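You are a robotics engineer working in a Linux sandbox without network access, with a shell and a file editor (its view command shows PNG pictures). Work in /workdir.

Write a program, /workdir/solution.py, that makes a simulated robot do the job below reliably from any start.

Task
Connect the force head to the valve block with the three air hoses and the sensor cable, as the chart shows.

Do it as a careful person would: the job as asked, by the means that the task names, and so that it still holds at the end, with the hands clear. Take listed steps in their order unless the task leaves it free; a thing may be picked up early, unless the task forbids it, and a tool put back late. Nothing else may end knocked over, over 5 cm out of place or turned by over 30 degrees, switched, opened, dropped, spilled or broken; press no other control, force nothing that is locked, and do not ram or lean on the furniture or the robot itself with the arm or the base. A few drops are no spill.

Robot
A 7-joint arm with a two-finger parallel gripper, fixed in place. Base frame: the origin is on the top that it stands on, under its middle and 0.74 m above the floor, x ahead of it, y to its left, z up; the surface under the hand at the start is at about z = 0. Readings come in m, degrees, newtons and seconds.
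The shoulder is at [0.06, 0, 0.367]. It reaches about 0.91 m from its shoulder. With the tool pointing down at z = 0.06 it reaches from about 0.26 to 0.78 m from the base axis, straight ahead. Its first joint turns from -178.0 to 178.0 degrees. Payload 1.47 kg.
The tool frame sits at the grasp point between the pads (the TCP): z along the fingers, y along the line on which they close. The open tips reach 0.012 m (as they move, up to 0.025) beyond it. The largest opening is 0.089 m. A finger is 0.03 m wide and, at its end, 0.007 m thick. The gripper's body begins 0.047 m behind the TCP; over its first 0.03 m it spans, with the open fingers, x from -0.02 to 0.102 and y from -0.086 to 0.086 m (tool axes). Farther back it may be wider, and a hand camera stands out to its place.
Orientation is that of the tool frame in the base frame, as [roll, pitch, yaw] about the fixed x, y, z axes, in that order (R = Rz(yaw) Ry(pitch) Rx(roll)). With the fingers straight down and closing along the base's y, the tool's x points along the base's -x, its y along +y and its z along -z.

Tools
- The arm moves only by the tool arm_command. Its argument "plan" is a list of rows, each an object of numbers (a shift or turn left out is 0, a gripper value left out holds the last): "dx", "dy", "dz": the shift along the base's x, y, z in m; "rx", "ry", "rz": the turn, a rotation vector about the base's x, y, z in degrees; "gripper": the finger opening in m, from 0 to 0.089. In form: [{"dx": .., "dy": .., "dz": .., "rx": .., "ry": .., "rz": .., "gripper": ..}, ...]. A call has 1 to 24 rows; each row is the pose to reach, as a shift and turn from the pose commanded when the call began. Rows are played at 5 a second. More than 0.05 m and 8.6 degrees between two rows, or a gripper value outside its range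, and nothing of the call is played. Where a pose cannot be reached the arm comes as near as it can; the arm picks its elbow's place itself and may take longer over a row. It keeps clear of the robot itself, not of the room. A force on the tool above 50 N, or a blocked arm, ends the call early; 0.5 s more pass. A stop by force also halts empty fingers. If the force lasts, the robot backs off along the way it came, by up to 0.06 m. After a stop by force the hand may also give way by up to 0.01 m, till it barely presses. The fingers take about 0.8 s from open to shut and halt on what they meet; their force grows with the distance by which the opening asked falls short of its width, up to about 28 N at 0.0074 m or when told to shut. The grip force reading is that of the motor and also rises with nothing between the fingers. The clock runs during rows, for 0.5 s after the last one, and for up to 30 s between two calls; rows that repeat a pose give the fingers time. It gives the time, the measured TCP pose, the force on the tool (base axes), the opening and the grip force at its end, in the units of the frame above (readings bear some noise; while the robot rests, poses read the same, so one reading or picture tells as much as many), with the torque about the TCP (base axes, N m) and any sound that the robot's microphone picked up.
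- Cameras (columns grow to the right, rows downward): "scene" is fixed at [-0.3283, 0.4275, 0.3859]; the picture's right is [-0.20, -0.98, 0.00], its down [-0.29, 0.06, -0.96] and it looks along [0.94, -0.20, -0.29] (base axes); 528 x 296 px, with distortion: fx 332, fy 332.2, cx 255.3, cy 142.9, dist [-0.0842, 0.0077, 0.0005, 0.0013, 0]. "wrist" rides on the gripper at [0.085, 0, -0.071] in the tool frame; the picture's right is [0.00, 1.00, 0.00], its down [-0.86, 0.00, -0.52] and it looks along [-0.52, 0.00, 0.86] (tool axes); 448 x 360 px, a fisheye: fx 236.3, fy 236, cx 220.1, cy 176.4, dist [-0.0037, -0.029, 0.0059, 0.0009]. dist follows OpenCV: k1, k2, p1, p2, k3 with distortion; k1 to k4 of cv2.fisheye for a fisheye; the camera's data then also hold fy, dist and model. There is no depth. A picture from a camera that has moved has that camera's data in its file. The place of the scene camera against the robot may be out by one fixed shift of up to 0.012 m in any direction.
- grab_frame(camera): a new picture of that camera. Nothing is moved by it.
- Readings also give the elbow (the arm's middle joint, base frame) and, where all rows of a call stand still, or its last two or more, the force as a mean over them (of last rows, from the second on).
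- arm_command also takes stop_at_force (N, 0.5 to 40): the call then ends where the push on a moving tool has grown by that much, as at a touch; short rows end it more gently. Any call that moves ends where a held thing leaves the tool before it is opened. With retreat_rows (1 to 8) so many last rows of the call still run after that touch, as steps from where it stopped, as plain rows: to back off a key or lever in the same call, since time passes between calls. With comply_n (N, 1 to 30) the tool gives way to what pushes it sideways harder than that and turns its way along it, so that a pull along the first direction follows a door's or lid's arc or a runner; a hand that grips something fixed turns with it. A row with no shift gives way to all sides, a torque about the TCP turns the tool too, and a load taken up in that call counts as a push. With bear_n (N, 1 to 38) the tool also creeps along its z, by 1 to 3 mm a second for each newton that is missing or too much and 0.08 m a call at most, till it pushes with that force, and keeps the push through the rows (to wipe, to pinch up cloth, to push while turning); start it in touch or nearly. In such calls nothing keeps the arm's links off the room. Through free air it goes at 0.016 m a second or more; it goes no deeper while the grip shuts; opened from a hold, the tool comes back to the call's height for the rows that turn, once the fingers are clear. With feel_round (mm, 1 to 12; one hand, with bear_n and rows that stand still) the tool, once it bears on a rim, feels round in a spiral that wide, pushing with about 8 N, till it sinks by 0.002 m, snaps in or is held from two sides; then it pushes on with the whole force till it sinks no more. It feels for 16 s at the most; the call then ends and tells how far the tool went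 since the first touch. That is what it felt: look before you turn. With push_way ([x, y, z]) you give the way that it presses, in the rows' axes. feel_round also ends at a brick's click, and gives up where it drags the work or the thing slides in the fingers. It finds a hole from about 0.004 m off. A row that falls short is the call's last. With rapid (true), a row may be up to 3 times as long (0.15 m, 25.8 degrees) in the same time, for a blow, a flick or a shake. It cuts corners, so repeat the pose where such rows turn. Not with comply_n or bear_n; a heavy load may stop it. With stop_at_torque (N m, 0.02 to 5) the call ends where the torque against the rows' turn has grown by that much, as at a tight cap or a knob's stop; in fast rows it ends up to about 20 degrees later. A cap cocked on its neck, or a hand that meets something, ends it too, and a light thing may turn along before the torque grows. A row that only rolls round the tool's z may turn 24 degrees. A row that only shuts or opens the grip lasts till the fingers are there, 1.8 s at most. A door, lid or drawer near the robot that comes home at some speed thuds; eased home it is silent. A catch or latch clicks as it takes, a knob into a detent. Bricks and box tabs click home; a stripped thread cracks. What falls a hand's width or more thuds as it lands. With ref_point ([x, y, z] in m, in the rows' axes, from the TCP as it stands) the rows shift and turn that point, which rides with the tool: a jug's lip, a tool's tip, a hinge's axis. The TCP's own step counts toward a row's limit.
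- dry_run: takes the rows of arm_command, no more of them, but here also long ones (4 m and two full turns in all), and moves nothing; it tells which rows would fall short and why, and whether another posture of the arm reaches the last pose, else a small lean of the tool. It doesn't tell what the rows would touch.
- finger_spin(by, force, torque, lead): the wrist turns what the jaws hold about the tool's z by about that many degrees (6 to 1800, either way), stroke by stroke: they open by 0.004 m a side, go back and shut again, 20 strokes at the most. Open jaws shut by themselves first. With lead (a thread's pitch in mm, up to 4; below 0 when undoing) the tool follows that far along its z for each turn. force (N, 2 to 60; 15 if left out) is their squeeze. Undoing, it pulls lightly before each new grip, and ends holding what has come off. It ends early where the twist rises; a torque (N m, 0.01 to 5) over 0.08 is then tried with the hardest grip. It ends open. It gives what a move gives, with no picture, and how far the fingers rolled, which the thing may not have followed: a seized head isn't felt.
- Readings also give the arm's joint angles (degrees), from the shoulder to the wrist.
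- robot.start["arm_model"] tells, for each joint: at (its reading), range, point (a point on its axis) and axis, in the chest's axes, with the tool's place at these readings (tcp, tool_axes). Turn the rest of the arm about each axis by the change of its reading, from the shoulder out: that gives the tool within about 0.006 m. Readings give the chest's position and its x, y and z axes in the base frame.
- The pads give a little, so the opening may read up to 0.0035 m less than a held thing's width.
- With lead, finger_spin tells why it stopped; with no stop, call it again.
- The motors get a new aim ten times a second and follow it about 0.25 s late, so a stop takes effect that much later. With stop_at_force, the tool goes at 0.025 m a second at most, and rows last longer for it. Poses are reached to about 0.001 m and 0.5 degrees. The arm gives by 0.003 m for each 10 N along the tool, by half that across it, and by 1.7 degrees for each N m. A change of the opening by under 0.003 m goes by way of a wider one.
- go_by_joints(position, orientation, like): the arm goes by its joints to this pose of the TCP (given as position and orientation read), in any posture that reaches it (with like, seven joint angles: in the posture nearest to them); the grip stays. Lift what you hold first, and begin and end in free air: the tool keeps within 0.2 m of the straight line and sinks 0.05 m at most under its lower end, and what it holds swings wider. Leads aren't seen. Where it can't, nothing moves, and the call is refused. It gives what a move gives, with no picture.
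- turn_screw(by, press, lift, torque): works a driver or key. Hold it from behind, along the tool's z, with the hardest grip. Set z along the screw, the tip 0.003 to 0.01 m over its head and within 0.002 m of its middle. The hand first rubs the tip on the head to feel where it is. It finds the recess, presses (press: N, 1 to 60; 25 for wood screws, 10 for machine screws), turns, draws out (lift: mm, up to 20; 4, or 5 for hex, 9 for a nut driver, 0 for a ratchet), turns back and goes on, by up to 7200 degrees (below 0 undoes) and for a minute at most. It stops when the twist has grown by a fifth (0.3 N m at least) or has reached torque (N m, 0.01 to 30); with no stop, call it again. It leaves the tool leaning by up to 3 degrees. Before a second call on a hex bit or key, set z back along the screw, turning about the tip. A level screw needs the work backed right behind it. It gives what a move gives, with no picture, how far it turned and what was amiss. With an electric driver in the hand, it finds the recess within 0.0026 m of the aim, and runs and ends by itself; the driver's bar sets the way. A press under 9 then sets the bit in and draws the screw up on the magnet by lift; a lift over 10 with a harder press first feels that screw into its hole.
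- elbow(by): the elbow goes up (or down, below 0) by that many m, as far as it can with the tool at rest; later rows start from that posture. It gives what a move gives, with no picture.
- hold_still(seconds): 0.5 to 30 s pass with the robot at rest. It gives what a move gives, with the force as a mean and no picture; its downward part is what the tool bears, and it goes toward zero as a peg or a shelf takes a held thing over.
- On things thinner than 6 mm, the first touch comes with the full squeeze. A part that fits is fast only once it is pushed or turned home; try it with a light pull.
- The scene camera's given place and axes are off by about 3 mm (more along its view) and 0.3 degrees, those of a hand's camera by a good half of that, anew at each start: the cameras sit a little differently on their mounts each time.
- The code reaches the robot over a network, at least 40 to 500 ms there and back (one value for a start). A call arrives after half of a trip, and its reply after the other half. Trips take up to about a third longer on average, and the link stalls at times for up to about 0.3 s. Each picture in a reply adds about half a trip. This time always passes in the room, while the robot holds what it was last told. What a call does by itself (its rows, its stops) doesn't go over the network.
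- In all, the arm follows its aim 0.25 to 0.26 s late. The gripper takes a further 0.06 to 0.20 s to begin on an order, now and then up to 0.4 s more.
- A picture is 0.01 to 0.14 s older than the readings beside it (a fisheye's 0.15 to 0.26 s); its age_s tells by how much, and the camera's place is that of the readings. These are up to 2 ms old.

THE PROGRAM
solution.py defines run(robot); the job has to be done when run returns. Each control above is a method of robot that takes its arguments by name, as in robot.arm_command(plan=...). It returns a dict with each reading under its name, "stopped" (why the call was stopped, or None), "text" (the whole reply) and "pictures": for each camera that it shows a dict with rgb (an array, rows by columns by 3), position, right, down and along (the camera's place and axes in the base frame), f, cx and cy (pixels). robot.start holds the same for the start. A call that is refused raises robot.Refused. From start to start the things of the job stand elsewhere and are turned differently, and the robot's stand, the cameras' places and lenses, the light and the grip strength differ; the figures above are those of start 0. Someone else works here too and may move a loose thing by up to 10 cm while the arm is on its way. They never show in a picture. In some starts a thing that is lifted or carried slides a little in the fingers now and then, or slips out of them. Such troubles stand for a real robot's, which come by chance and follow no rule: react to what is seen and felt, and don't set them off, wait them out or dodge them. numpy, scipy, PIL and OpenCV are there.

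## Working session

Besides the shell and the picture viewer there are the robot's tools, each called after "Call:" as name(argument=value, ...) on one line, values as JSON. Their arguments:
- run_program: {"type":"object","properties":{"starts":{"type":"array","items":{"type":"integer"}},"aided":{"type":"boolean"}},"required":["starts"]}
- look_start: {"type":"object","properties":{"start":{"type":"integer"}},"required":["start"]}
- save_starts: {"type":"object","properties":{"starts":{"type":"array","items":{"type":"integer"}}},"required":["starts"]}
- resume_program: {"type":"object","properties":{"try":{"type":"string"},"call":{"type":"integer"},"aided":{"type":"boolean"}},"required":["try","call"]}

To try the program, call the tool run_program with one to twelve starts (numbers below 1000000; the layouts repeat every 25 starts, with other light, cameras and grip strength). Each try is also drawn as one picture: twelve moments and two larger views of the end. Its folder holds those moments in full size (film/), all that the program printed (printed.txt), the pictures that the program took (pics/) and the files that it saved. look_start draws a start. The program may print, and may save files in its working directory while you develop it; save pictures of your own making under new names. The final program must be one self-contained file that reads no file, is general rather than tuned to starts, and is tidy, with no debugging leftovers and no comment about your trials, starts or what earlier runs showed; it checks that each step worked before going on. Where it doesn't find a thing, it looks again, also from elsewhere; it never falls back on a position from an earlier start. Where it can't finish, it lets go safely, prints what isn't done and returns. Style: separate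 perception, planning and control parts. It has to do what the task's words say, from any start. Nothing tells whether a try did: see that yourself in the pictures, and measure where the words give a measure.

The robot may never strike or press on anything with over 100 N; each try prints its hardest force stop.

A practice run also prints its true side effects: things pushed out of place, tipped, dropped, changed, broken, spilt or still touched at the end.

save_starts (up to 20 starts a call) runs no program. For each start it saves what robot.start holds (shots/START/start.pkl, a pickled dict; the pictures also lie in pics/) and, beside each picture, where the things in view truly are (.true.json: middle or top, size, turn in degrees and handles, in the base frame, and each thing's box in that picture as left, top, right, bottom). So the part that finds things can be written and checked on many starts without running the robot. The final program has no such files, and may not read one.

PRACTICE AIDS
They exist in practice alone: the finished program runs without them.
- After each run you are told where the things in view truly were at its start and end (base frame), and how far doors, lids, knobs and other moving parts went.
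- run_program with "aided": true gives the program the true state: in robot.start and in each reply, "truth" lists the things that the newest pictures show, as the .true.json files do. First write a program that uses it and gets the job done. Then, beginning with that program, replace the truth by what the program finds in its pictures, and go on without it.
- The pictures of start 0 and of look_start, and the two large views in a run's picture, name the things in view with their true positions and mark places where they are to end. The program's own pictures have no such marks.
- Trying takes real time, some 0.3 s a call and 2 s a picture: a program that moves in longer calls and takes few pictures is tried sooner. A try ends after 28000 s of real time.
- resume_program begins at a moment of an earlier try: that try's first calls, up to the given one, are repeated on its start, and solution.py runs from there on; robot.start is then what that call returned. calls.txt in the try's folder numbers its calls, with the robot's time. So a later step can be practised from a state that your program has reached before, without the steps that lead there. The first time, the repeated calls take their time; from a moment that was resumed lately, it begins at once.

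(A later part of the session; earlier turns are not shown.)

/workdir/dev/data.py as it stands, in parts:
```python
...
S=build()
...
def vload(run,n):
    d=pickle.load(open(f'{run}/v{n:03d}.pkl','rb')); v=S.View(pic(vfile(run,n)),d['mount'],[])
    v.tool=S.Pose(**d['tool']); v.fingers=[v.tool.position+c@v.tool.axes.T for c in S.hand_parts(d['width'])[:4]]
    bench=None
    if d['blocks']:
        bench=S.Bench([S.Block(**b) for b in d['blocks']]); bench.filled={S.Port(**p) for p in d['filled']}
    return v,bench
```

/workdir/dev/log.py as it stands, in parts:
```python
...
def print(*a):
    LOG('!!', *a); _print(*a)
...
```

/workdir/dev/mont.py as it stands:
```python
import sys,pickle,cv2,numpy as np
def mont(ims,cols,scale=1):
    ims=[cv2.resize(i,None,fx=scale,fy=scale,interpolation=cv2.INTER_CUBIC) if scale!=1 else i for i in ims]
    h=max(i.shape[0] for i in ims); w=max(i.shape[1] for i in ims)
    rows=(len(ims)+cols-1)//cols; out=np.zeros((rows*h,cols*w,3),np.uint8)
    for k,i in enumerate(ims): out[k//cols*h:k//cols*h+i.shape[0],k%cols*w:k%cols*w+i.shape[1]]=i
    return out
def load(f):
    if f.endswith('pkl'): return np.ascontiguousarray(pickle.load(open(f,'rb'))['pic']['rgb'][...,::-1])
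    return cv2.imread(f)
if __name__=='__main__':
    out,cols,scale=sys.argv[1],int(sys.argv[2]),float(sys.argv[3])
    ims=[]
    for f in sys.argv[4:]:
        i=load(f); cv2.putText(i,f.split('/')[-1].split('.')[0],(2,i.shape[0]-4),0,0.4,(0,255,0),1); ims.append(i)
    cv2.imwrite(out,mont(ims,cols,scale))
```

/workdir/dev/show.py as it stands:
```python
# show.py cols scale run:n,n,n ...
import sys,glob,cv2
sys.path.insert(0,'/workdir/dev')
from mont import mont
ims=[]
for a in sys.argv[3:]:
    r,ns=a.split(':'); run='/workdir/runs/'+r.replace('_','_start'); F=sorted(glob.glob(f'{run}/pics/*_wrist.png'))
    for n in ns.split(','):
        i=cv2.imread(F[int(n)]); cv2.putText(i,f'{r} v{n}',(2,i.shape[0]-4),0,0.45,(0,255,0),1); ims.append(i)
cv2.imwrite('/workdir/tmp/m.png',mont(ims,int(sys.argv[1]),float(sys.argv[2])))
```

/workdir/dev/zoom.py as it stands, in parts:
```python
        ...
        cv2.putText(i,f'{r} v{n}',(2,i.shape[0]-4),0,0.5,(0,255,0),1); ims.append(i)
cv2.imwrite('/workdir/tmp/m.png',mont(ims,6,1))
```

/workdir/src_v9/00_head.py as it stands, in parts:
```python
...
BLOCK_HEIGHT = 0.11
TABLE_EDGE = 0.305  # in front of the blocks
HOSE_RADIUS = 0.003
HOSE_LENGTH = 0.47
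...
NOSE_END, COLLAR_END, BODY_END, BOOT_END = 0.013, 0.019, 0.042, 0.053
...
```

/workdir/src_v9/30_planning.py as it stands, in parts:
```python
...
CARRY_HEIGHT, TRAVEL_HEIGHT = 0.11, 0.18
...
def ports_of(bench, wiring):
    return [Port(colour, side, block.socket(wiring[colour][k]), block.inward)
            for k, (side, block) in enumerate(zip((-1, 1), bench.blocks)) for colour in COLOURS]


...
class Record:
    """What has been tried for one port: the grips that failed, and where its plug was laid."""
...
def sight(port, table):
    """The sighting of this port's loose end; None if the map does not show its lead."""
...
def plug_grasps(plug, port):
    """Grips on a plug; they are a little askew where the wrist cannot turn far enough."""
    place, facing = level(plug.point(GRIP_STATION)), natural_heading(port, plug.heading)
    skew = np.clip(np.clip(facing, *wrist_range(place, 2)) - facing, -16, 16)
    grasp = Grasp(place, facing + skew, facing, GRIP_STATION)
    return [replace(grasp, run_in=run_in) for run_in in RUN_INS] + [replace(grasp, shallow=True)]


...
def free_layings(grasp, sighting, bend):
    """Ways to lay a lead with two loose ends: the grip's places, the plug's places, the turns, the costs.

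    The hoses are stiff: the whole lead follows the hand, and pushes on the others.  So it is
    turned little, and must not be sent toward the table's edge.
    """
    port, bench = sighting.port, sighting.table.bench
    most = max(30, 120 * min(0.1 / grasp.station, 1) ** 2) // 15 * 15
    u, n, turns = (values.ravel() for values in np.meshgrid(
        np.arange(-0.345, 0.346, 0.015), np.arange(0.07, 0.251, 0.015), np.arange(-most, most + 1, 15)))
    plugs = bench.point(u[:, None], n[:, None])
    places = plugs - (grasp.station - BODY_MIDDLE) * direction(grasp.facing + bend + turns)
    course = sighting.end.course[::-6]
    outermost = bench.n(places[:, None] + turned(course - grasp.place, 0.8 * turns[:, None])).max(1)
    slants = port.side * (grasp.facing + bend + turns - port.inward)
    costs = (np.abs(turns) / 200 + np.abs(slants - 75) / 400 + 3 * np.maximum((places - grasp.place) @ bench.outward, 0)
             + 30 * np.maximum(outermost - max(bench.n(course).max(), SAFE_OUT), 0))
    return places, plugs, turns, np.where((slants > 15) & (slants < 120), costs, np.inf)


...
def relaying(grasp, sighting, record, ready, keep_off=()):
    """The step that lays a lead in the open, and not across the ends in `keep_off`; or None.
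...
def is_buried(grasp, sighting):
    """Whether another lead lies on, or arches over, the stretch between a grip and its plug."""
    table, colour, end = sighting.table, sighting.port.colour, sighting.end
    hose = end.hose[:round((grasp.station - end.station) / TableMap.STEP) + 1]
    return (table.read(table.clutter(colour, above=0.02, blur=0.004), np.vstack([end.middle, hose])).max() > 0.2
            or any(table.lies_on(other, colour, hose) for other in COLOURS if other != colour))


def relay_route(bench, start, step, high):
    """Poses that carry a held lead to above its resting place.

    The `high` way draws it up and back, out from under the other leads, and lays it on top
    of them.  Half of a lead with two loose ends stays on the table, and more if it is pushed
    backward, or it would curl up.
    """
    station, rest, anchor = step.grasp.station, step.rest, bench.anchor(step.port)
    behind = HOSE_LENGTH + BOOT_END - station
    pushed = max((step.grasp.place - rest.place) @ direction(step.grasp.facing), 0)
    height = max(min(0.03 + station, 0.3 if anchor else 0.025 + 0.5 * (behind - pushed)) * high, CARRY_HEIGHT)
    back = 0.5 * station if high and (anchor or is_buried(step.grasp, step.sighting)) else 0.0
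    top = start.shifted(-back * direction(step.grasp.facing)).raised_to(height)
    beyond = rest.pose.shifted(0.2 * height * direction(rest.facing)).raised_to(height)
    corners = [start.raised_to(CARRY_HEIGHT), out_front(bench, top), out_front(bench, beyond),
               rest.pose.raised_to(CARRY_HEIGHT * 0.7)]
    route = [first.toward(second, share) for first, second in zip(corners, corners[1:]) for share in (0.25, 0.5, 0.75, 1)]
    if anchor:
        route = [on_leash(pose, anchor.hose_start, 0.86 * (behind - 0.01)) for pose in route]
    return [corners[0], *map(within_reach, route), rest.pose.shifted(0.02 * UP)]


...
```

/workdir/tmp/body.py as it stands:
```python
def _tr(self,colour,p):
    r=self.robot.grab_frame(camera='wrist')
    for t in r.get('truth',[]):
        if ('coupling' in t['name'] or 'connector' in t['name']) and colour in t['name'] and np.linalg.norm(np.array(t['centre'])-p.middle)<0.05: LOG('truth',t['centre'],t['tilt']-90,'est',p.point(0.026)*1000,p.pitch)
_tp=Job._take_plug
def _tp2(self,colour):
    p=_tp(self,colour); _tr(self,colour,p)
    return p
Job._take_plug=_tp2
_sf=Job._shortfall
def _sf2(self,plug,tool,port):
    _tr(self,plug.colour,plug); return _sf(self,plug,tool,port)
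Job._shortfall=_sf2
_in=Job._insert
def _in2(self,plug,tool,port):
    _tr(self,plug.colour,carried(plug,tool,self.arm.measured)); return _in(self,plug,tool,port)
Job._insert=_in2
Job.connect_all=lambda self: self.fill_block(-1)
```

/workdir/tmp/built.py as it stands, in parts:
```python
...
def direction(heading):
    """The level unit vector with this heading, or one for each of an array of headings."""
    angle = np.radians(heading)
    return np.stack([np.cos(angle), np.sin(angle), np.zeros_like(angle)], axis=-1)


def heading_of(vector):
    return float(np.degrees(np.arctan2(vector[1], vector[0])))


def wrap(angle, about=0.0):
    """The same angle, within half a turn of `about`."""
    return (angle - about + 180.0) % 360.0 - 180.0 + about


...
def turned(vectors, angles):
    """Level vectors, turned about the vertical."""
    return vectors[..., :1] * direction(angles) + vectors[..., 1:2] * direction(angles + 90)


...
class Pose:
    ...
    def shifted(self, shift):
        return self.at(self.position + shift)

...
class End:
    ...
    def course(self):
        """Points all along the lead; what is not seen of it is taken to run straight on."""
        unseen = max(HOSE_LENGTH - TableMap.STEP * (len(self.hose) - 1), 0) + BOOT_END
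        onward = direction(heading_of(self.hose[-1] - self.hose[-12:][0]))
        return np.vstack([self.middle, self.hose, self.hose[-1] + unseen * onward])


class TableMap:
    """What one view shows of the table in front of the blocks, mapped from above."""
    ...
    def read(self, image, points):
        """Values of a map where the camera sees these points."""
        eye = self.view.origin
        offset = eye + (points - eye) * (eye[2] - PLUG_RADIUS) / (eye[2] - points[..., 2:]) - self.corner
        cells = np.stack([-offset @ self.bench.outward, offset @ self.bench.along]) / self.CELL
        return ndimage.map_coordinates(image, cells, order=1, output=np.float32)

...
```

```bash
cd /workdir && python - <<'E'
p='src/00_head.py'; s=open(p).read()
s=s.replace('''TABLE_EDGE = 0.305  # in front of the blocks
''','''TABLE_EDGE, TABLE_END = 0.305, 0.6  # in front of the blocks, and along them from their middle
''')
open(p,'w').write(s)
p='src/30_planning.py'; s=open(p).read()
old='''    turned little, and must not be sent toward the table's edge.
'''
new='''    turned little, and must not be sent toward the table's edge or over its end.
'''
assert old in s; s=s.replace(old,new)
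old='''    return places, plugs, turns, np.where((slants > 15) & (slants < 120), costs, np.inf)
'''
new='''    on_table = TABLE_END + port.side * u > HOSE_LENGTH + 2 * BOOT_END
    return places, plugs, turns, np.where(on_table & (slants > 15) & (slants < 120), costs, np.inf)
'''
assert old in s; s=s.replace(old,new)
open(p,'w').write(s)
E
cat > tmp/t1.py <<'E'
import sys; sys.path.insert(0,'/workdir/dev')
from data import *
W={'yellow':[0,3],'red':[1,2],'blue':[2,0],'black':[3,1]}
for n in (22,25,33):
    v,bench=vload('/workdir/runs/044_start706',n); M=S.TableMap(v,bench)
    port=[p for p in S.ports_of(bench,W) if p.side==-1 and p.colour=='black'][0]
    s=S.sight(port,M); g=S.plug_grasps(s.end.plug,port)[-1]
    for laid in (0,1,2):
        st=S.relaying(g,s,S.Record(laid=[np.zeros(3)]*laid),True)
        print(n,laid,g.place,g.facing,'->',st and (st.rest.place,st.rest.facing))
E
python tmp/t1.py
```

```text
22 0 [0.4343 0.3083 0.    ] -311.2146739933025 -> (array([0.4938, 0.1877, 0.    ]), np.float64(-206.21467399330248))
22 1 [0.4343 0.3083 0.    ] -311.2146739933025 -> (array([0.4938, 0.2027, 0.    ]), np.float64(-206.21467399330248))
22 2 [0.4343 0.3083 0.    ] -311.2146739933025 -> (array([0.4938, 0.2177, 0.    ]), np.float64(-206.21467399330248))
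25 0 [0.42   0.2301 0.    ] -258.9194789435606 -> (array([0.494 , 0.1882, 0.    ]), np.float64(-198.9194789435606))
25 1 [0.42   0.2301 0.    ] -258.9194789435606 -> (array([0.494 , 0.2032, 0.    ]), np.float64(-198.9194789435606))
25 2 [0.42   0.2301 0.    ] -258.9194789435606 -> (array([0.494 , 0.2182, 0.    ]), np.float64(-198.9194789435606))
33 0 [0.4195 0.2291 0.    ] -258.4243765377272 -> (array([0.494 , 0.1882, 0.    ]), np.float64(-198.4243765377272))
33 1 [0.4195 0.2291 0.    ] -258.4243765377272 -> (array([0.494 , 0.2032, 0.    ]), np.float64(-198.4243765377272))
33 2 [0.4195 0.2291 0.    ] -258.4243765377272 -> (array([0.269 , 0.2334, 0.    ]), np.float64(-198.4243765377272))
```

```bash
cd /workdir && python - <<'E'
p='src/30_planning.py'; s=open(p).read()
old='''    outermost = bench.n(places[:, None] + turned(course - grasp.place, 0.8 * turns[:, None])).max(1)
'''
new='''    curl = wrap(heading_of(grasp.place - course[0]) - grasp.facing)
    swings = 0.8 * (turns - np.clip(turns, min(curl + 20, 0), max(curl - 20, 0)))
    outermost = bench.n(places[:, None] + turned(course - grasp.place, swings[:, None])).max(1)
'''
assert old in s; s=s.replace(old,new)
old='''    The hoses are stiff: the whole lead follows the hand, and pushes on the others.  So it is
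    turned little, and must not be sent toward the table's edge or over its end.
'''
new='''    The hoses are stiff: unless a turn only uncurls it, the whole lead follows the hand and pushes
    on the others.  So it is turned little, and is not sent toward the table's edge or over its end.
'''
assert old in s; s=s.replace(old,new)
open(p,'w').write(s)
E
python tmp/t1.py
```

```text
22 0 [0.4343 0.3083 0.    ] -311.2146739933025 -> (array([0.3889, 0.3377, 0.    ]), np.float64(-206.21467399330248))
22 1 [0.4343 0.3083 0.    ] -311.2146739933025 -> (array([0.3889, 0.3377, 0.    ]), np.float64(-206.21467399330248))
22 2 [0.4343 0.3083 0.    ] -311.2146739933025 -> (array([0.3889, 0.3377, 0.    ]), np.float64(-206.21467399330248))
25 0 [0.42   0.2301 0.    ] -258.9194789435606 -> (array([0.494 , 0.1882, 0.    ]), np.float64(-198.9194789435606))
25 1 [0.42   0.2301 0.    ] -258.9194789435606 -> (array([0.494 , 0.2032, 0.    ]), np.float64(-198.9194789435606))
25 2 [0.42   0.2301 0.    ] -258.9194789435606 -> (array([0.314 , 0.2333, 0.    ]), np.float64(-198.9194789435606))
33 0 [0.4195 0.2291 0.    ] -258.4243765377272 -> (array([0.494 , 0.1882, 0.    ]), np.float64(-198.4243765377272))
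33 1 [0.4195 0.2291 0.    ] -258.4243765377272 -> (array([0.284 , 0.2334, 0.    ]), np.float64(-198.4243765377272))
33 2 [0.4195 0.2291 0.    ] -258.4243765377272 -> (array([0.269 , 0.2334, 0.    ]), np.float64(-198.4243765377272))
```

```bash
cd /workdir && python - <<'E'
p='src/30_planning.py'; s=open(p).read()
old=s[s.index('    The `high` way draws it up and back'):s.index('    top = start.shifted(-back')]
new='''    The `high` way draws it up and back, out from under the other leads, and lays it on top
    of them.  Half of a lead with two loose ends stays on the table, and more if it is pushed
    backward, or it would curl up.  If its plug then cannot hang clear of the others, it
    stays low and slides along under them.
    """
    station, rest, anchor = step.grasp.station, step.rest, bench.anchor(step.port)
    behind = HOSE_LENGTH + BOOT_END - station
    pushed = max((step.grasp.place - rest.place) @ direction(step.grasp.facing), 0)
    height = min(0.03 + station, 0.3 if anchor else 0.025 + 0.5 * (behind - pushed))
    buried = not anchor and is_buried(step.grasp, step.sighting)
    high = high and not (buried and height < station and pushed < 0.04)
    height = max(height * high, CARRY_HEIGHT)
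    back = 0.5 * station if high and (anchor or buried) else 0.0
'''
s=s.replace(old,new); open(p,'w').write(s)
E
python dev/res.py 044_706:20
```

```text
resume at call 85 86 163.8 s grab_frame
```

Call:
resume_program(try="044_start706", call=85)

```text
start 706: the program ran to its end; ended at 483 s after 159 calls; force stops 0; side effects: none; picture: runs/045_start706/film.png
truly, at the start (base frame, m): red air hose middle [0.441, 0.364, 0.004]; red coupling middle [0.698, 0.344, 0.007], turned 82.0 degrees; red coupling middle [0.184, 0.384, 0.007], turned 81.0 degrees; blue air hose middle [0.465, 0.286, 0.004]; blue coupling middle [0.722, 0.304, 0.007], turned 90.0 degrees; blue coupling middle [0.207, 0.268, 0.007], turned 89.0 degrees; yellow sensor cable middle [0.469, 0.145, 0.003]; yellow connector middle [0.726, 0.129, 0.007], turned 85.0 degrees; yellow connector middle [0.211, 0.162, 0.007], turned 85.0 degrees; black air hose middle [0.567, 0.241, 0.004]; black coupling middle [0.821, 0.28, 0.007], turned 95.0 degrees; black coupling middle [0.311, 0.201, 0.007], turned 94.0 degrees
truly, at the end (base frame, m): red air hose middle [0.476, 0.243, 0.034]; red coupling middle [0.589, 0.117, 0.055], turned 171.0 degrees; red coupling middle [0.361, 0.117, 0.055], turned 44.0 degrees; blue air hose middle [0.496, 0.218, 0.045]; blue coupling middle [0.673, 0.117, 0.055], turned 86.0 degrees; blue coupling middle [0.319, 0.117, 0.055], turned 65.0 degrees; yellow sensor cable middle [0.479, 0.248, 0.03]; yellow connector middle [0.547, 0.117, 0.055], turned -180.0 degrees; yellow connector middle [0.403, 0.117, 0.055], turned -179.0 degrees; black air hose middle [0.453, 0.216, 0.036]; black coupling middle [0.63, 0.117, 0.055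], turned 3.0 degrees; black coupling middle [0.278, 0.117, 0.055], turned -1.0 degrees
Done: all four leads are connected as the chart shows.
```

```bash
cd /workdir && grep -v option runs/045_start706/log.txt | grep -E "plan|!!|grip|carried" | head -20; python dev/res.py 044_706:29
```

```text
t167 v1 plan black -1  G(0.499 0.227 t0 h-177 st0.213 f-177 r0) G(0.476 0.212 t0 h-192 st0.213 f-192 r0)
t183 v2 grip [0.50 0.23 0.0256] 0.0057
t193 v2 carried True False 0.476 0.212 0.045 h-192 [-0.90 0.30 0.0000] 0.0057 True
t202 v3 plan black -1  G(0.297 0.207 t0 h-177 st0.035 f-177 r0) None
t220 v5 grip [0.30 0.21 0.0262] 0.0149
t245 v7 plan blue -1  G(0.217 0.268 t0 h-177 st0.035 f-177 r0) None
t262 v9 grip [0.22 0.27 0.0261] 0.0147
t289 v11 plan yellow 1  G(0.744 0.164 t0 h-43 st0.035 f-43 r0) None
t308 v13 grip [0.74 0.17 0.0257] 0.0148
t336 v15 plan red 1  G(0.722 0.344 t14 h-2 st0.035 f-2 r0) None
t355 v17 grip [0.72 0.34 0.0290] 0.0154
t383 v19 plan black 1  G(0.679 0.241 t0 h-9 st0.035 f-9 r-8) None
t401 v21 grip [0.68 0.24 0.0262] 0.0160
t429 v23 plan blue 1  G(0.686 0.312 t0 h-9 st0.035 f-9 r0) None
t446 v25 grip [0.69 0.31 0.0256] 0.0148
t483 v28 !! Done: all four leads are connected as the chart shows.
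resume at call 141 142 296.4 s grab_frame
```

Call:
resume_program(try="044_start706", call=141)

```text
start 706: the program ran to its end; ended at 833 s after 236 calls; force stops 0; side effects: none; picture: runs/046_start706/film.png
truly, at the start (base frame, m): red air hose middle [0.441, 0.364, 0.004]; red coupling middle [0.698, 0.344, 0.007], turned 82.0 degrees; red coupling middle [0.184, 0.384, 0.007], turned 81.0 degrees; blue air hose middle [0.465, 0.286, 0.004]; blue coupling middle [0.722, 0.304, 0.007], turned 90.0 degrees; blue coupling middle [0.207, 0.268, 0.007], turned 89.0 degrees; yellow sensor cable middle [0.469, 0.145, 0.003]; yellow connector middle [0.726, 0.129, 0.007], turned 85.0 degrees; yellow connector middle [0.211, 0.162, 0.007], turned 85.0 degrees; black air hose middle [0.567, 0.241, 0.004]; black coupling middle [0.821, 0.28, 0.007], turned 95.0 degrees; black coupling middle [0.311, 0.201, 0.007], turned 94.0 degrees
truly, at the end (base frame, m): red air hose middle [0.476, 0.244, 0.037]; red coupling middle [0.589, 0.117, 0.055], turned 171.0 degrees; red coupling middle [0.361, 0.117, 0.055], turned 57.0 degrees; blue air hose middle [0.489, 0.218, 0.04]; blue coupling middle [0.672, 0.117, 0.055], turned -162.0 degrees; blue coupling middle [0.319, 0.117, 0.055], turned 53.0 degrees; yellow sensor cable middle [0.487, 0.248, 0.029]; yellow connector middle [0.547, 0.117, 0.055], turned 180.0 degrees; yellow connector middle [0.403, 0.117, 0.055], turned -180.0 degrees; black air hose middle [0.463, 0.215, 0.035]; black coupling middle [0.631, 0.117, 0.055], turned -179.0 degrees; black coupling middle [0.278, 0.117, 0.054], turned -179.0 degrees
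Trouble with the black lead's plug on the near block: a move was stopped: stopped in row 9: the held thing left the tool; the commanded pose is now the measured one.
Trouble with the black lead's plug on the near block: the fingers did not close on it alone.
Trouble with the black lead's plug on the near block: the fingers came down on something.
Trouble with the black lead's plug on the near block: it cannot be taken where it was seen.
Trouble with the black lead's plug on the near block: it cannot be taken where it was seen.
Done: all four leads are connected as the chart shows.
```

```bash
cd /workdir && grep -v option runs/046_start706/log.txt | cut -c1-200 | head -90; ls runs/046_start706/pics | head -3
```

```text
t299 v1 plan black -1  G(0.420 0.230 t0 h-259 st0.035 f-259 r10) None
t307 v2 seen G(0.418 0.234 t0 h-257 st0.035 f-257 r20) 0.33 [43.70 10.50 -10.80 137.60 3.60 32.10 108.60]
t316 v2 down 0.20 0.0000 [-0.20 -0.70 -0.30]
t320 v3 astride -3.70 12 0.84
t323 v3 grip [0.42 0.23 0.0271] 0.0152
t325 v3 !! Trouble with the black lead's plug on the near block: a move was stopped: stopped in row 9: the held thing left the tool; the commanded pose is now the measured one.
t333 v4 plan black -1  G(0.407 0.238 t0 h-255 st0.035 f-255 r0)shallow G(0.479 0.188 t0 h-195 st0.035 f-195 r0)
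t341 v5 seen G(0.404 0.242 t0 h-254 st0.035 f-254 r0)shallow 1.53 [45.30 9.30 -10.80 139.20 3.30 31.70 107.30]
t348 v5 down 0.0000 0.0000 [0.10 -0.60 -0.10]
t350 v6 astride -0.98 12 0.95
t353 v6 grip [0.40 0.24 0.0319] 0.0154
t363 v6 carried True False 0.479 0.188 0.045 h-195 [0.0000 1.20 0.60] 0.0154 True
t379 v8 plan black -1  G(0.486 0.167 t0 h-61 st0.093 f-241 r0) G(0.282 0.198 t0 h-16 st0.093 f-196 r0)
t383 v9 seen G(0.485 0.166 t0 h-58 st0.093 f-238 r0) 1.66 [34.10 14.70 -12.40 131.80 5.40 33.80 -100.70]
t391 v9 down 0.40 0.0000 [-0.20 0.80 -0.10]
t393 v9 grip [0.49 0.17 0.0261] 0.0091
t393 v9 !! Trouble with the black lead's plug on the near block: the fingers did not close on it alone.
t405 v11 plan black -1  G(0.498 0.142 t0 h-59 st0.101 f-239 r0) G(0.553 0.188 t0 h-29 st0.101 f-209 r0)
t410 v12 seen G(0.499 0.143 t0 h-53 st0.101 f-233 r0) 1.71 [26.60 15.50 -8.50 130.70 4.40 33.90 -107.00]
t416 v12 down 3.60 0.0000 [0.10 1.00 -0.10]
t416 v12 !! Trouble with the black lead's plug on the near block: the fingers came down on something.
t422 v13 plan black -1  G(0.709 0.162 t0 h-154 st0.301 f-154 r0) G(0.737 0.185 t0 h-184 st0.301 f-184 r0)
t428 v14 seen G(0.713 0.166 t0 h-158 st0.306 f-158 r0) 2.84 [19.80 51.50 -9.10 70.30 7.90 58.80 -16.00]
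t434 v14 down 0.50 0.0000 [0.50 0.10 0.30]
t437 v14 grip [0.71 0.17 0.0261] 0.0057
t446 v14 carried True False 0.737 0.185 0.045 h-184 [0.10 0.20 0.10] 0.0057 False
t461 v16 plan black -1  G(0.709 0.170 t0 h-155 st0.285 f-155 r0) G(0.570 0.197 t0 h-185 st0.285 f-185 r0)
t467 v17 seen G(0.713 0.173 t0 h-158 st0.290 f-158 r0) 2.74 [23.10 52.50 -13.50 69.10 12.20 60.00 -16.00]
t473 v17 down 0.40 0.0000 [-0.30 -0.70 0.40]
t475 v17 grip [0.71 0.17 0.0265] 0.0058
t492 v17 carried True False 0.570 0.197 0.045 h-185 [-0.70 0.0000 -0.30] 0.0058 False
t501 v18 plan black -1  G(0.347 0.240 t0 h-242 st0.035 f-242 r30) None
t509 v19 seen None None [37.60 2.20 2.20 148.50 -0.50 29.40 102.10]
t509 v19 !! Trouble with the black lead's plug on the near block: it cannot be taken where it was seen.
t516 v20 plan black -1  G(0.347 0.240 t0 h-241 st0.035 f-241 r30) None
t524 v21 seen None None [43.10 2.10 -3.20 148.60 -0.30 29.50 101.50]
t524 v21 !! Trouble with the black lead's plug on the near block: it cannot be taken where it was seen.
t531 v22 plan yellow 1  G(0.693 0.242 t0 h0 st0.189 f0 r0) G(0.645 0.250 t0 h-27 st0.189 f-27 r0)
t538 v23 seen G(0.693 0.244 t0 h1 st0.189 f1 r0) 2.13 [8.80 55.70 20.40 65.20 -19.00 62.60 -150.10]
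t545 v23 down 0.30 0.0000 [-0.60 -0.20 0.20]
t548 v23 grip [0.69 0.24 0.0263] 0.0038
t568 v23 carried True False 0.645 0.250 0.045 h-27 [0.20 0.80 0.10] 0.0038 False
t576 v24 plan yellow 1  G(0.781 0.171 t20 h-39 st0.035 f-39 r0) None
t584 v25 seen G(0.781 0.171 t20 h-39 st0.035 f-39 r0) 0.20 [15.40 58.90 4.90 60.40 -26.90 52.40 -108.50]
t590 v25 down 0.48 20.00 [-0.10 0.0000 -0.50]
t592 v26 astride 0.82 0 0.41
t595 v26 grip [0.77 0.18 0.0292] 0.0150
t600 v27 held [-0.0526 -0.44 0.92] 0 0.51 0.36 0.0150 [28.10 31.60 -2.80 109.00 -21.60 50.20 -49.00]
t607 v27 short 0.48 -1.20 0.0150
t608 v27 out 20.71
t612 v27 felt 10.10 [0.32 -10.10 0.29]
t616 v27 pushed 0.0145 True [0.81 -14.51 -0.0855] 17.80
t624 v28 plan red 1  G(0.686 0.360 t7 h-10 st0.035 f-10 r0) None
t631 v29 seen G(0.686 0.361 t7 h-10 st0.035 f-10 r0) 0.0700 [22.20 61.10 17.90 55.50 -23.10 61.10 -129.10]
t638 v29 down -0.0417 7.00 [-1.30 0.0000 0.20]
t642 v30 astride 1.52 0 0.67
t644 v30 grip [0.68 0.36 0.0268] 0.0153
t650 v31 held [0.11 -0.32 0.57] 0 0.0064 0.65 0.0153 [16.80 33.70 2.90 105.70 -11.40 43.40 -62.30]
t656 v31 short -0.57 -0.90 0.0153
t656 v31 out 22.35
t661 v31 felt 10.53 [0.23 -10.53 0.14]
t665 v31 pushed 0.0138 True [0.64 -13.80 0.0991] 5.00
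t672 v32 plan blue 1  G(0.693 0.309 t0 h-9 st0.035 f-9 r0) None
t679 v33 seen G(0.694 0.309 t7 h-9 st0.035 f-9 r0) 0.0700 [16.30 64.80 21.80 48.80 -21.10 69.60 -137.50]
t686 v33 down 0.26 7.00 [0.0000 -0.10 0.10]
t689 v34 astride 0.62 0 0.75
t692 v34 grip [0.69 0.31 0.0280] 0.0147
t697 v35 held [0.88 -0.27 0.29] 0 0.66 0.68 0.0147 [14.30 47.90 4.00 80.30 -12.40 54.80 -65.60]
t703 v35 short -0.15 -2.00 0.0147
t704 v35 out 20.71
t709 v35 felt 10.10 [0.15 -10.10 0.26]
t713 v35 pushed 0.0140 True [0.55 -14.01 0.18] 5.60
t722 v36 plan black 1  G(0.800 0.249 t20 h12 st0.035 f17 r-8) None
t728 v37 seen G(0.799 0.249 t20 h12 st0.035 f18 r0) 0.20 [9.50 62.50 17.40 58.50 -25.20 42.40 -160.30]
t734 v37 down 0.18 20.00 [-0.50 -0.20 0.0000]
t736 v38 astride 1.72 0 0.37
t740 v38 grip [0.79 0.25 0.0290] 0.0148
t745 v39 held [-0.91 -0.54 0.88] 0 0.14 0.32 0.0148 [32.10 45.50 -11.60 86.30 -12.80 57.70 -59.10]
t751 v39 short -1.57 -1.30 0.0148
t752 v39 out 23.80
t757 v39 felt 9.98 [0.0274 -9.98 0.0913]
t761 v39 pushed 0.0192 True [0.83 -19.18 -0.19] 18.50
t770 v40 sits yellow -1 0.53 0.10 0.24 [0.43 0.91 0.62]
t770 v40 sits red -1 0.54 -0.62 -0.0365 [0.74 0.81 0.65]
t770 v40 sits blue -1 0.60 -0.95 0.37 [0.70 0.88 0.65]
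t774 v41 sits yellow 1 0.51 -0.57 -0.60 [0.41 0.92 0.58]
t774 v41 sits blue 1 0.63 -0.82 -0.69 [0.71 0.89 0.65]
t774 v41 sits black 1 0.77 0.39 -0.97 [0.73 0.95 0.85]
t774 v41 sits red 1 0.55 -0.77 -0.57 [0.74 0.82 0.65]
t778 v42 plan black -1  G(0.266 0.246 t0 h-213 st0.035 f-213 r-8) None
177_wrist.json
177_wrist.png
182_wrist.json
```

```bash
cd /workdir && ls runs/046_start706/pics | wc -l; ls runs/046_start706/*.pkl | wc -l; ls runs/046_start706/pics/*wrist.png | head -5; python - <<'E'
import sys,glob,cv2
sys.path.insert(0,'/workdir/dev')
from mont import mont
F=sorted(glob.glob('/workdir/runs/046_start706/pics/*_wrist.png'))
print(len(F))
off=len(F)-len(glob.glob('/workdir/runs/046_start706/v*.pkl'))-1
ims=[]
for n in (4,7,10,13,15,18,19,20,21):
    i=cv2.imread(F[n+off]); cv2.putText(i,f'v{n}',(2,i.shape[0]-4),0,0.45,(0,255,0),1); ims.append(i)
cv2.imwrite('/workdir/tmp/m.png',mont(ims,3,1.0)); print(off)
E
```

```text
94
47
runs/046_start706/pics/177_wrist.png
runs/046_start706/pics/182_wrist.png
runs/046_start706/pics/189_wrist.png
runs/046_start706/pics/197_wrist.png
runs/046_start706/pics/200_wrist.png
47
-1
```

View /workdir/tmp/m.png

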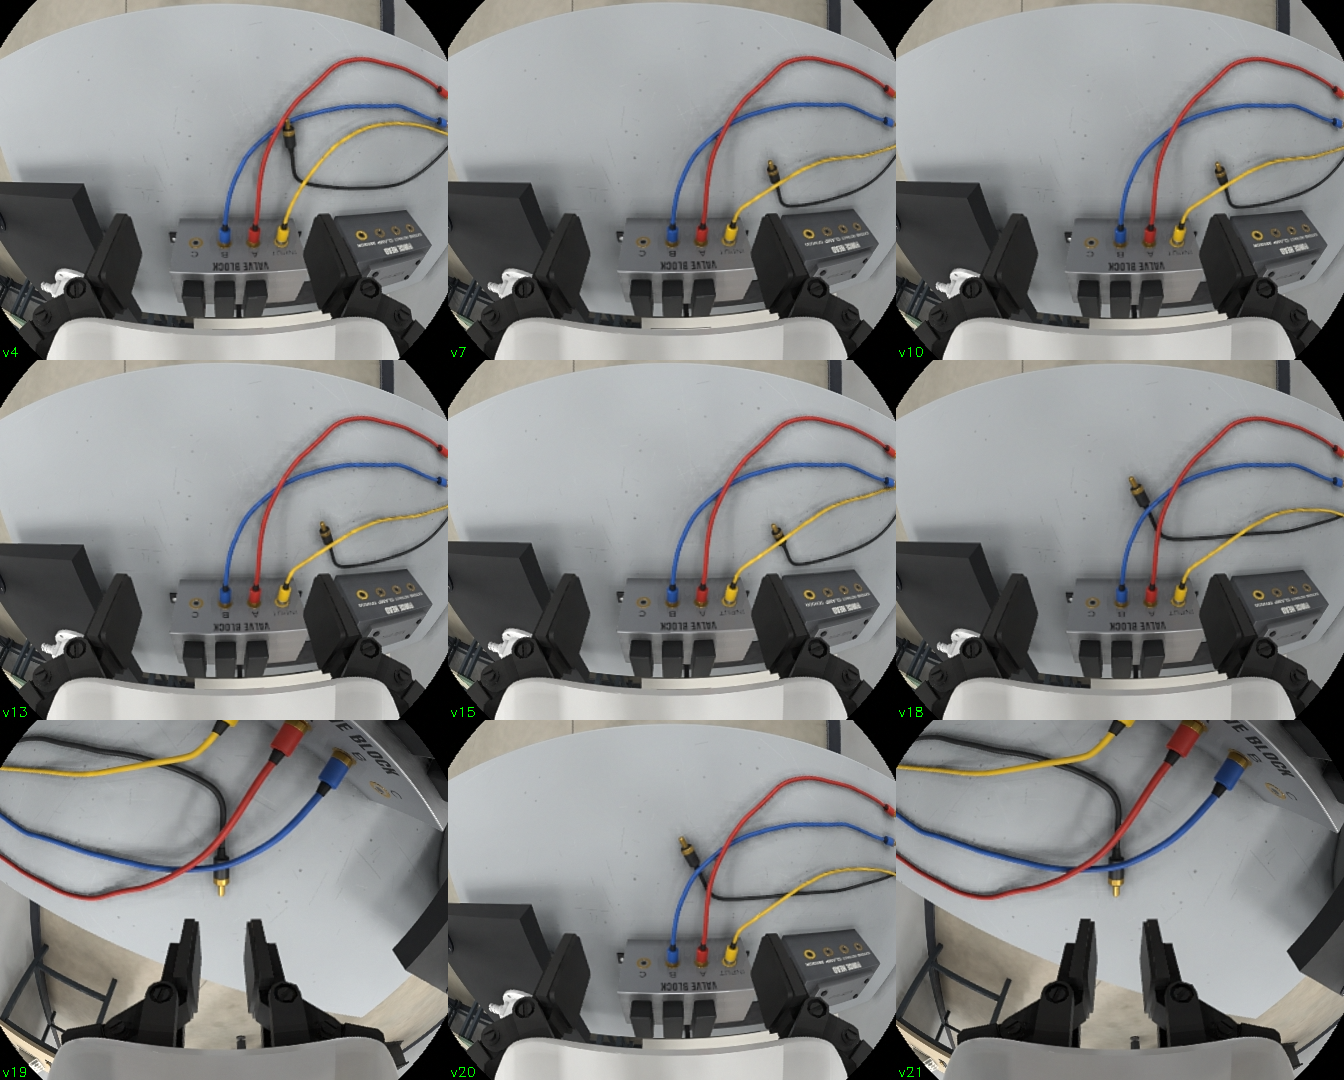

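```bash
cd /workdir && for r in 022 024 031 035 044; do echo == $r; grep -h '!! Trouble' runs/${r}_*/log.txt | sed 's/.*block: //; s/stopped in row [0-9]*//' | cut -c1-70 | sort | uniq -c | sort -rn; done; grep -H 'cannot be taken' runs/0{31,35,44}_*/log.txt | cut -c1-120
```

```text
== 022
      3 a move was stopped: : the held thing left the tool; the commanded pose
      2 the fingers came down on something.
      2 it cannot be taken where it was seen.
      1 the fingers caught on something.
== 024
      8 the hose caught on something.
      7 the fingers came down on something.
      4 it cannot be taken where it was seen.
      3 the fingers did not close on it alone.
== 031
      5 the fingers came down on something.
      3 a move was stopped: : the held thing left the tool; the commanded pose
      2 the plug did not go into its socket.
      2 the hose caught on something.
      2 a move was stopped: : the force on the tool passed its limit at 50 N (
      1 the plug sits badly in the fingers.
      1 the plug did not come to lie between the fingers.
      1 the fingers did not close on it alone.
      1 it cannot be taken where it was seen.
== 035
     24 the fingers came down on something.
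      7 it cannot be taken where it was seen.
      4 the hose caught on something.
      4 a move was stopped: : the held thing left the tool; the commanded pose
      1 the plug did not go into its socket.
      1 the plug did not come to lie between the fingers.
== 044
      1 the fingers did not close on it alone.
      1 the fingers came down on something.
      1 a move was stopped: : the held thing left the tool; the commanded pose
runs/031_start608/log.txt:t536 v50 !! Trouble with the yellow lead's plug on the far block: it cannot be taken where it 
runs/035_start613/log.txt:t566 v49 !! Trouble with the blue lead's plug on the far block: it cannot be taken where it wa
runs/035_start614/log.txt:t1224 v120 !! Trouble with the blue lead's plug on the far block: it cannot be taken where it 
runs/035_start614/log.txt:t1254 v125 !! Trouble with the blue lead's plug on the far block: it cannot be taken where it 
runs/035_start615/log.txt:t555 v46 !! Trouble with the yellow lead's plug on the far block: it cannot be taken where it 
runs/035_start633/log.txt:t412 v37 !! Trouble with the yellow lead's plug on the far block: it cannot be taken where it 
runs/035_start633/log.txt:t520 v47 !! Trouble with the yellow lead's plug on the far block: it cannot be taken where it 
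runs/035_start633/log.txt:t646 v60 !! Trouble with the yellow lead's plug on the far block: it cannot be taken where it 
```

```bash
cd /workdir && for a in 031_608:50 035_613:49 035_615:46 035_633:37 035_633:47 035_633:60; do r=${a%:*}; n=${a#*:}; grep -v option runs/${r/_/_start}/log.txt | grep -B3 -A2 "v$n !! " | cut -c1-150; echo; done; python dev/show.py 3 1.0 031_608:50 035_613:49 035_615:46 035_633:37,47,60
```

```text
t523 v48 pushed 0.0141 True [10.22 -9.73 -0.0181] 13.30
t530 v49 plan yellow 1 G(0.489 0.421 t0 h5 st0.035 f5 r50) None
t536 v50 seen None None [38.90 37.60 6.70 94.40 -5.30 48.90 -137.30]
t536 v50 !! Trouble with the yellow lead's plug on the far block: it cannot be taken where it was seen.
t541 v51 plan red 1 G(0.492 0.541 t0 h42 st0.035 f42 r0) None
t547 v52 seen G(0.492 0.542 t0 h42 st0.035 f42 r0) 0.0000 [44.20 58.40 13.30 58.30 -12.50 64.90 -165.30]

t551 v47 carried True False 0.655 0.272 0.045 h-9 [-0.40 0.0000 -1.00] 0.0055 False
t560 v48 plan blue 1 G(0.479 0.286 t0 h11 st0.277 f0 r0) G(0.492 0.253 t0 h-1 st0.277 f-12 r0)
t566 v49 seen None None [11.40 24.00 23.70 119.80 -15.30 39.00 -146.00]
t566 v49 !! Trouble with the blue lead's plug on the far block: it cannot be taken where it was seen.
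t572 v50 plan red 1 G(0.745 0.261 t20 h-14 st0.035 f-14 r40) None
t577 v51 seen G(0.746 0.262 t20 h-14 st0.035 f-14 r40) 0.59 [18.00 53.10 8.60 72.70 -28.40 41.90 -124.50]

t540 v44 pushed 0.0141 True [0.0443 -14.10 -0.85] -2.10
t548 v45 plan yellow 1 G(0.667 0.284 t0 h-1 st0.173 f-12 r0) G(0.658 0.248 t0 h-19 st0.173 f-30 r0)
t555 v46 seen None None [14.20 52.70 17.20 69.80 -15.70 60.10 -145.70]
t555 v46 !! Trouble with the yellow lead's plug on the far block: it cannot be taken where it was seen.
t560 v47 plan blue 1 G(0.716 0.286 t7 h-1 st0.035 f-1 r0) None
t567 v48 seen G(0.717 0.286 t7 h-1 st0.035 f-1 r0) 0.0713 [15.80 57.50 15.20 62.10 -18.70 56.50 -145.80]

t397 v35 pushed 0.0149 True [10.84 -10.17 -1.15] -1.60
t405 v36 plan yellow 1 G(0.261 0.259 t0 h16 st0.237 f16 r0) G(0.433 0.413 t0 h39 st0.237 f39 r0)
t412 v37 seen None None [37.90 -5.30 15.20 157.10 2.80 28.60 -145.40]
t412 v37 !! Trouble with the yellow lead's plug on the far block: it cannot be taken where it was seen.
t417 v38 plan black 1 G(0.512 0.426 t0 h28 st0.035 f28 r0) None
t424 v39 seen G(0.512 0.426 t0 h29 st0.035 f29 r0) 0.0000 [28.40 42.50 19.00 88.10 -16.00 52.30 -155.50]

t506 v45 pushed 0.0160 True [11.65 -11.03 -1.50] -1.60
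t514 v46 plan yellow 1 G(0.276 0.228 t0 h-10 st0.261 f-10 r0) G(0.423 0.395 t0 h42 st0.261 f42 r0)
t520 v47 seen None None [38.30 -7.80 8.30 159.90 3.20 28.10 -125.70]
t520 v47 !! Trouble with the yellow lead's plug on the far block: it cannot be taken where it was seen.
t525 v48 plan yellow 1 G(0.253 0.238 t0 h-218 st0.285 f-38 r0) G(0.415 0.376 t0 h-135 st0.285 f45 r0)
t533 v49 seen G(0.265 0.262 t0 h-229 st0.290 f-49 r0) 2.87 [52.50 -9.20 -1.30 161.70 -0.90 27.20 89.90]

t637 v58 plan yellow 1 G(0.362 0.231 t0 h-4 st0.125 f7 r0) G(0.502 0.476 t0 h10 st0.125 f21 r0)
t642 v59 seen G(0.358 0.224 t0 h0 st0.130 f0 r0) 1.80 [38.20 3.00 -1.00 147.20 0.10 30.10 -138.30]
t646 v60 seen None None [37.80 2.00 -0.90 148.60 0.0000 29.60 -143.10]
t646 v60 !! Trouble with the yellow lead's plug on the far block: it cannot be taken where it was seen.
t656 v62 plan yellow 1 G(0.239 0.258 t0 h-70 st0.261 f-70 r0) G(0.423 0.395 t0 h42 st0.261 f42 r0)
t661 v63 seen G(0.245 0.261 t0 h-58 st0.261 f-58 r0) 2.57 [49.50 -8.40 6.60 160.10 1.80 28.20 -55.70]
```

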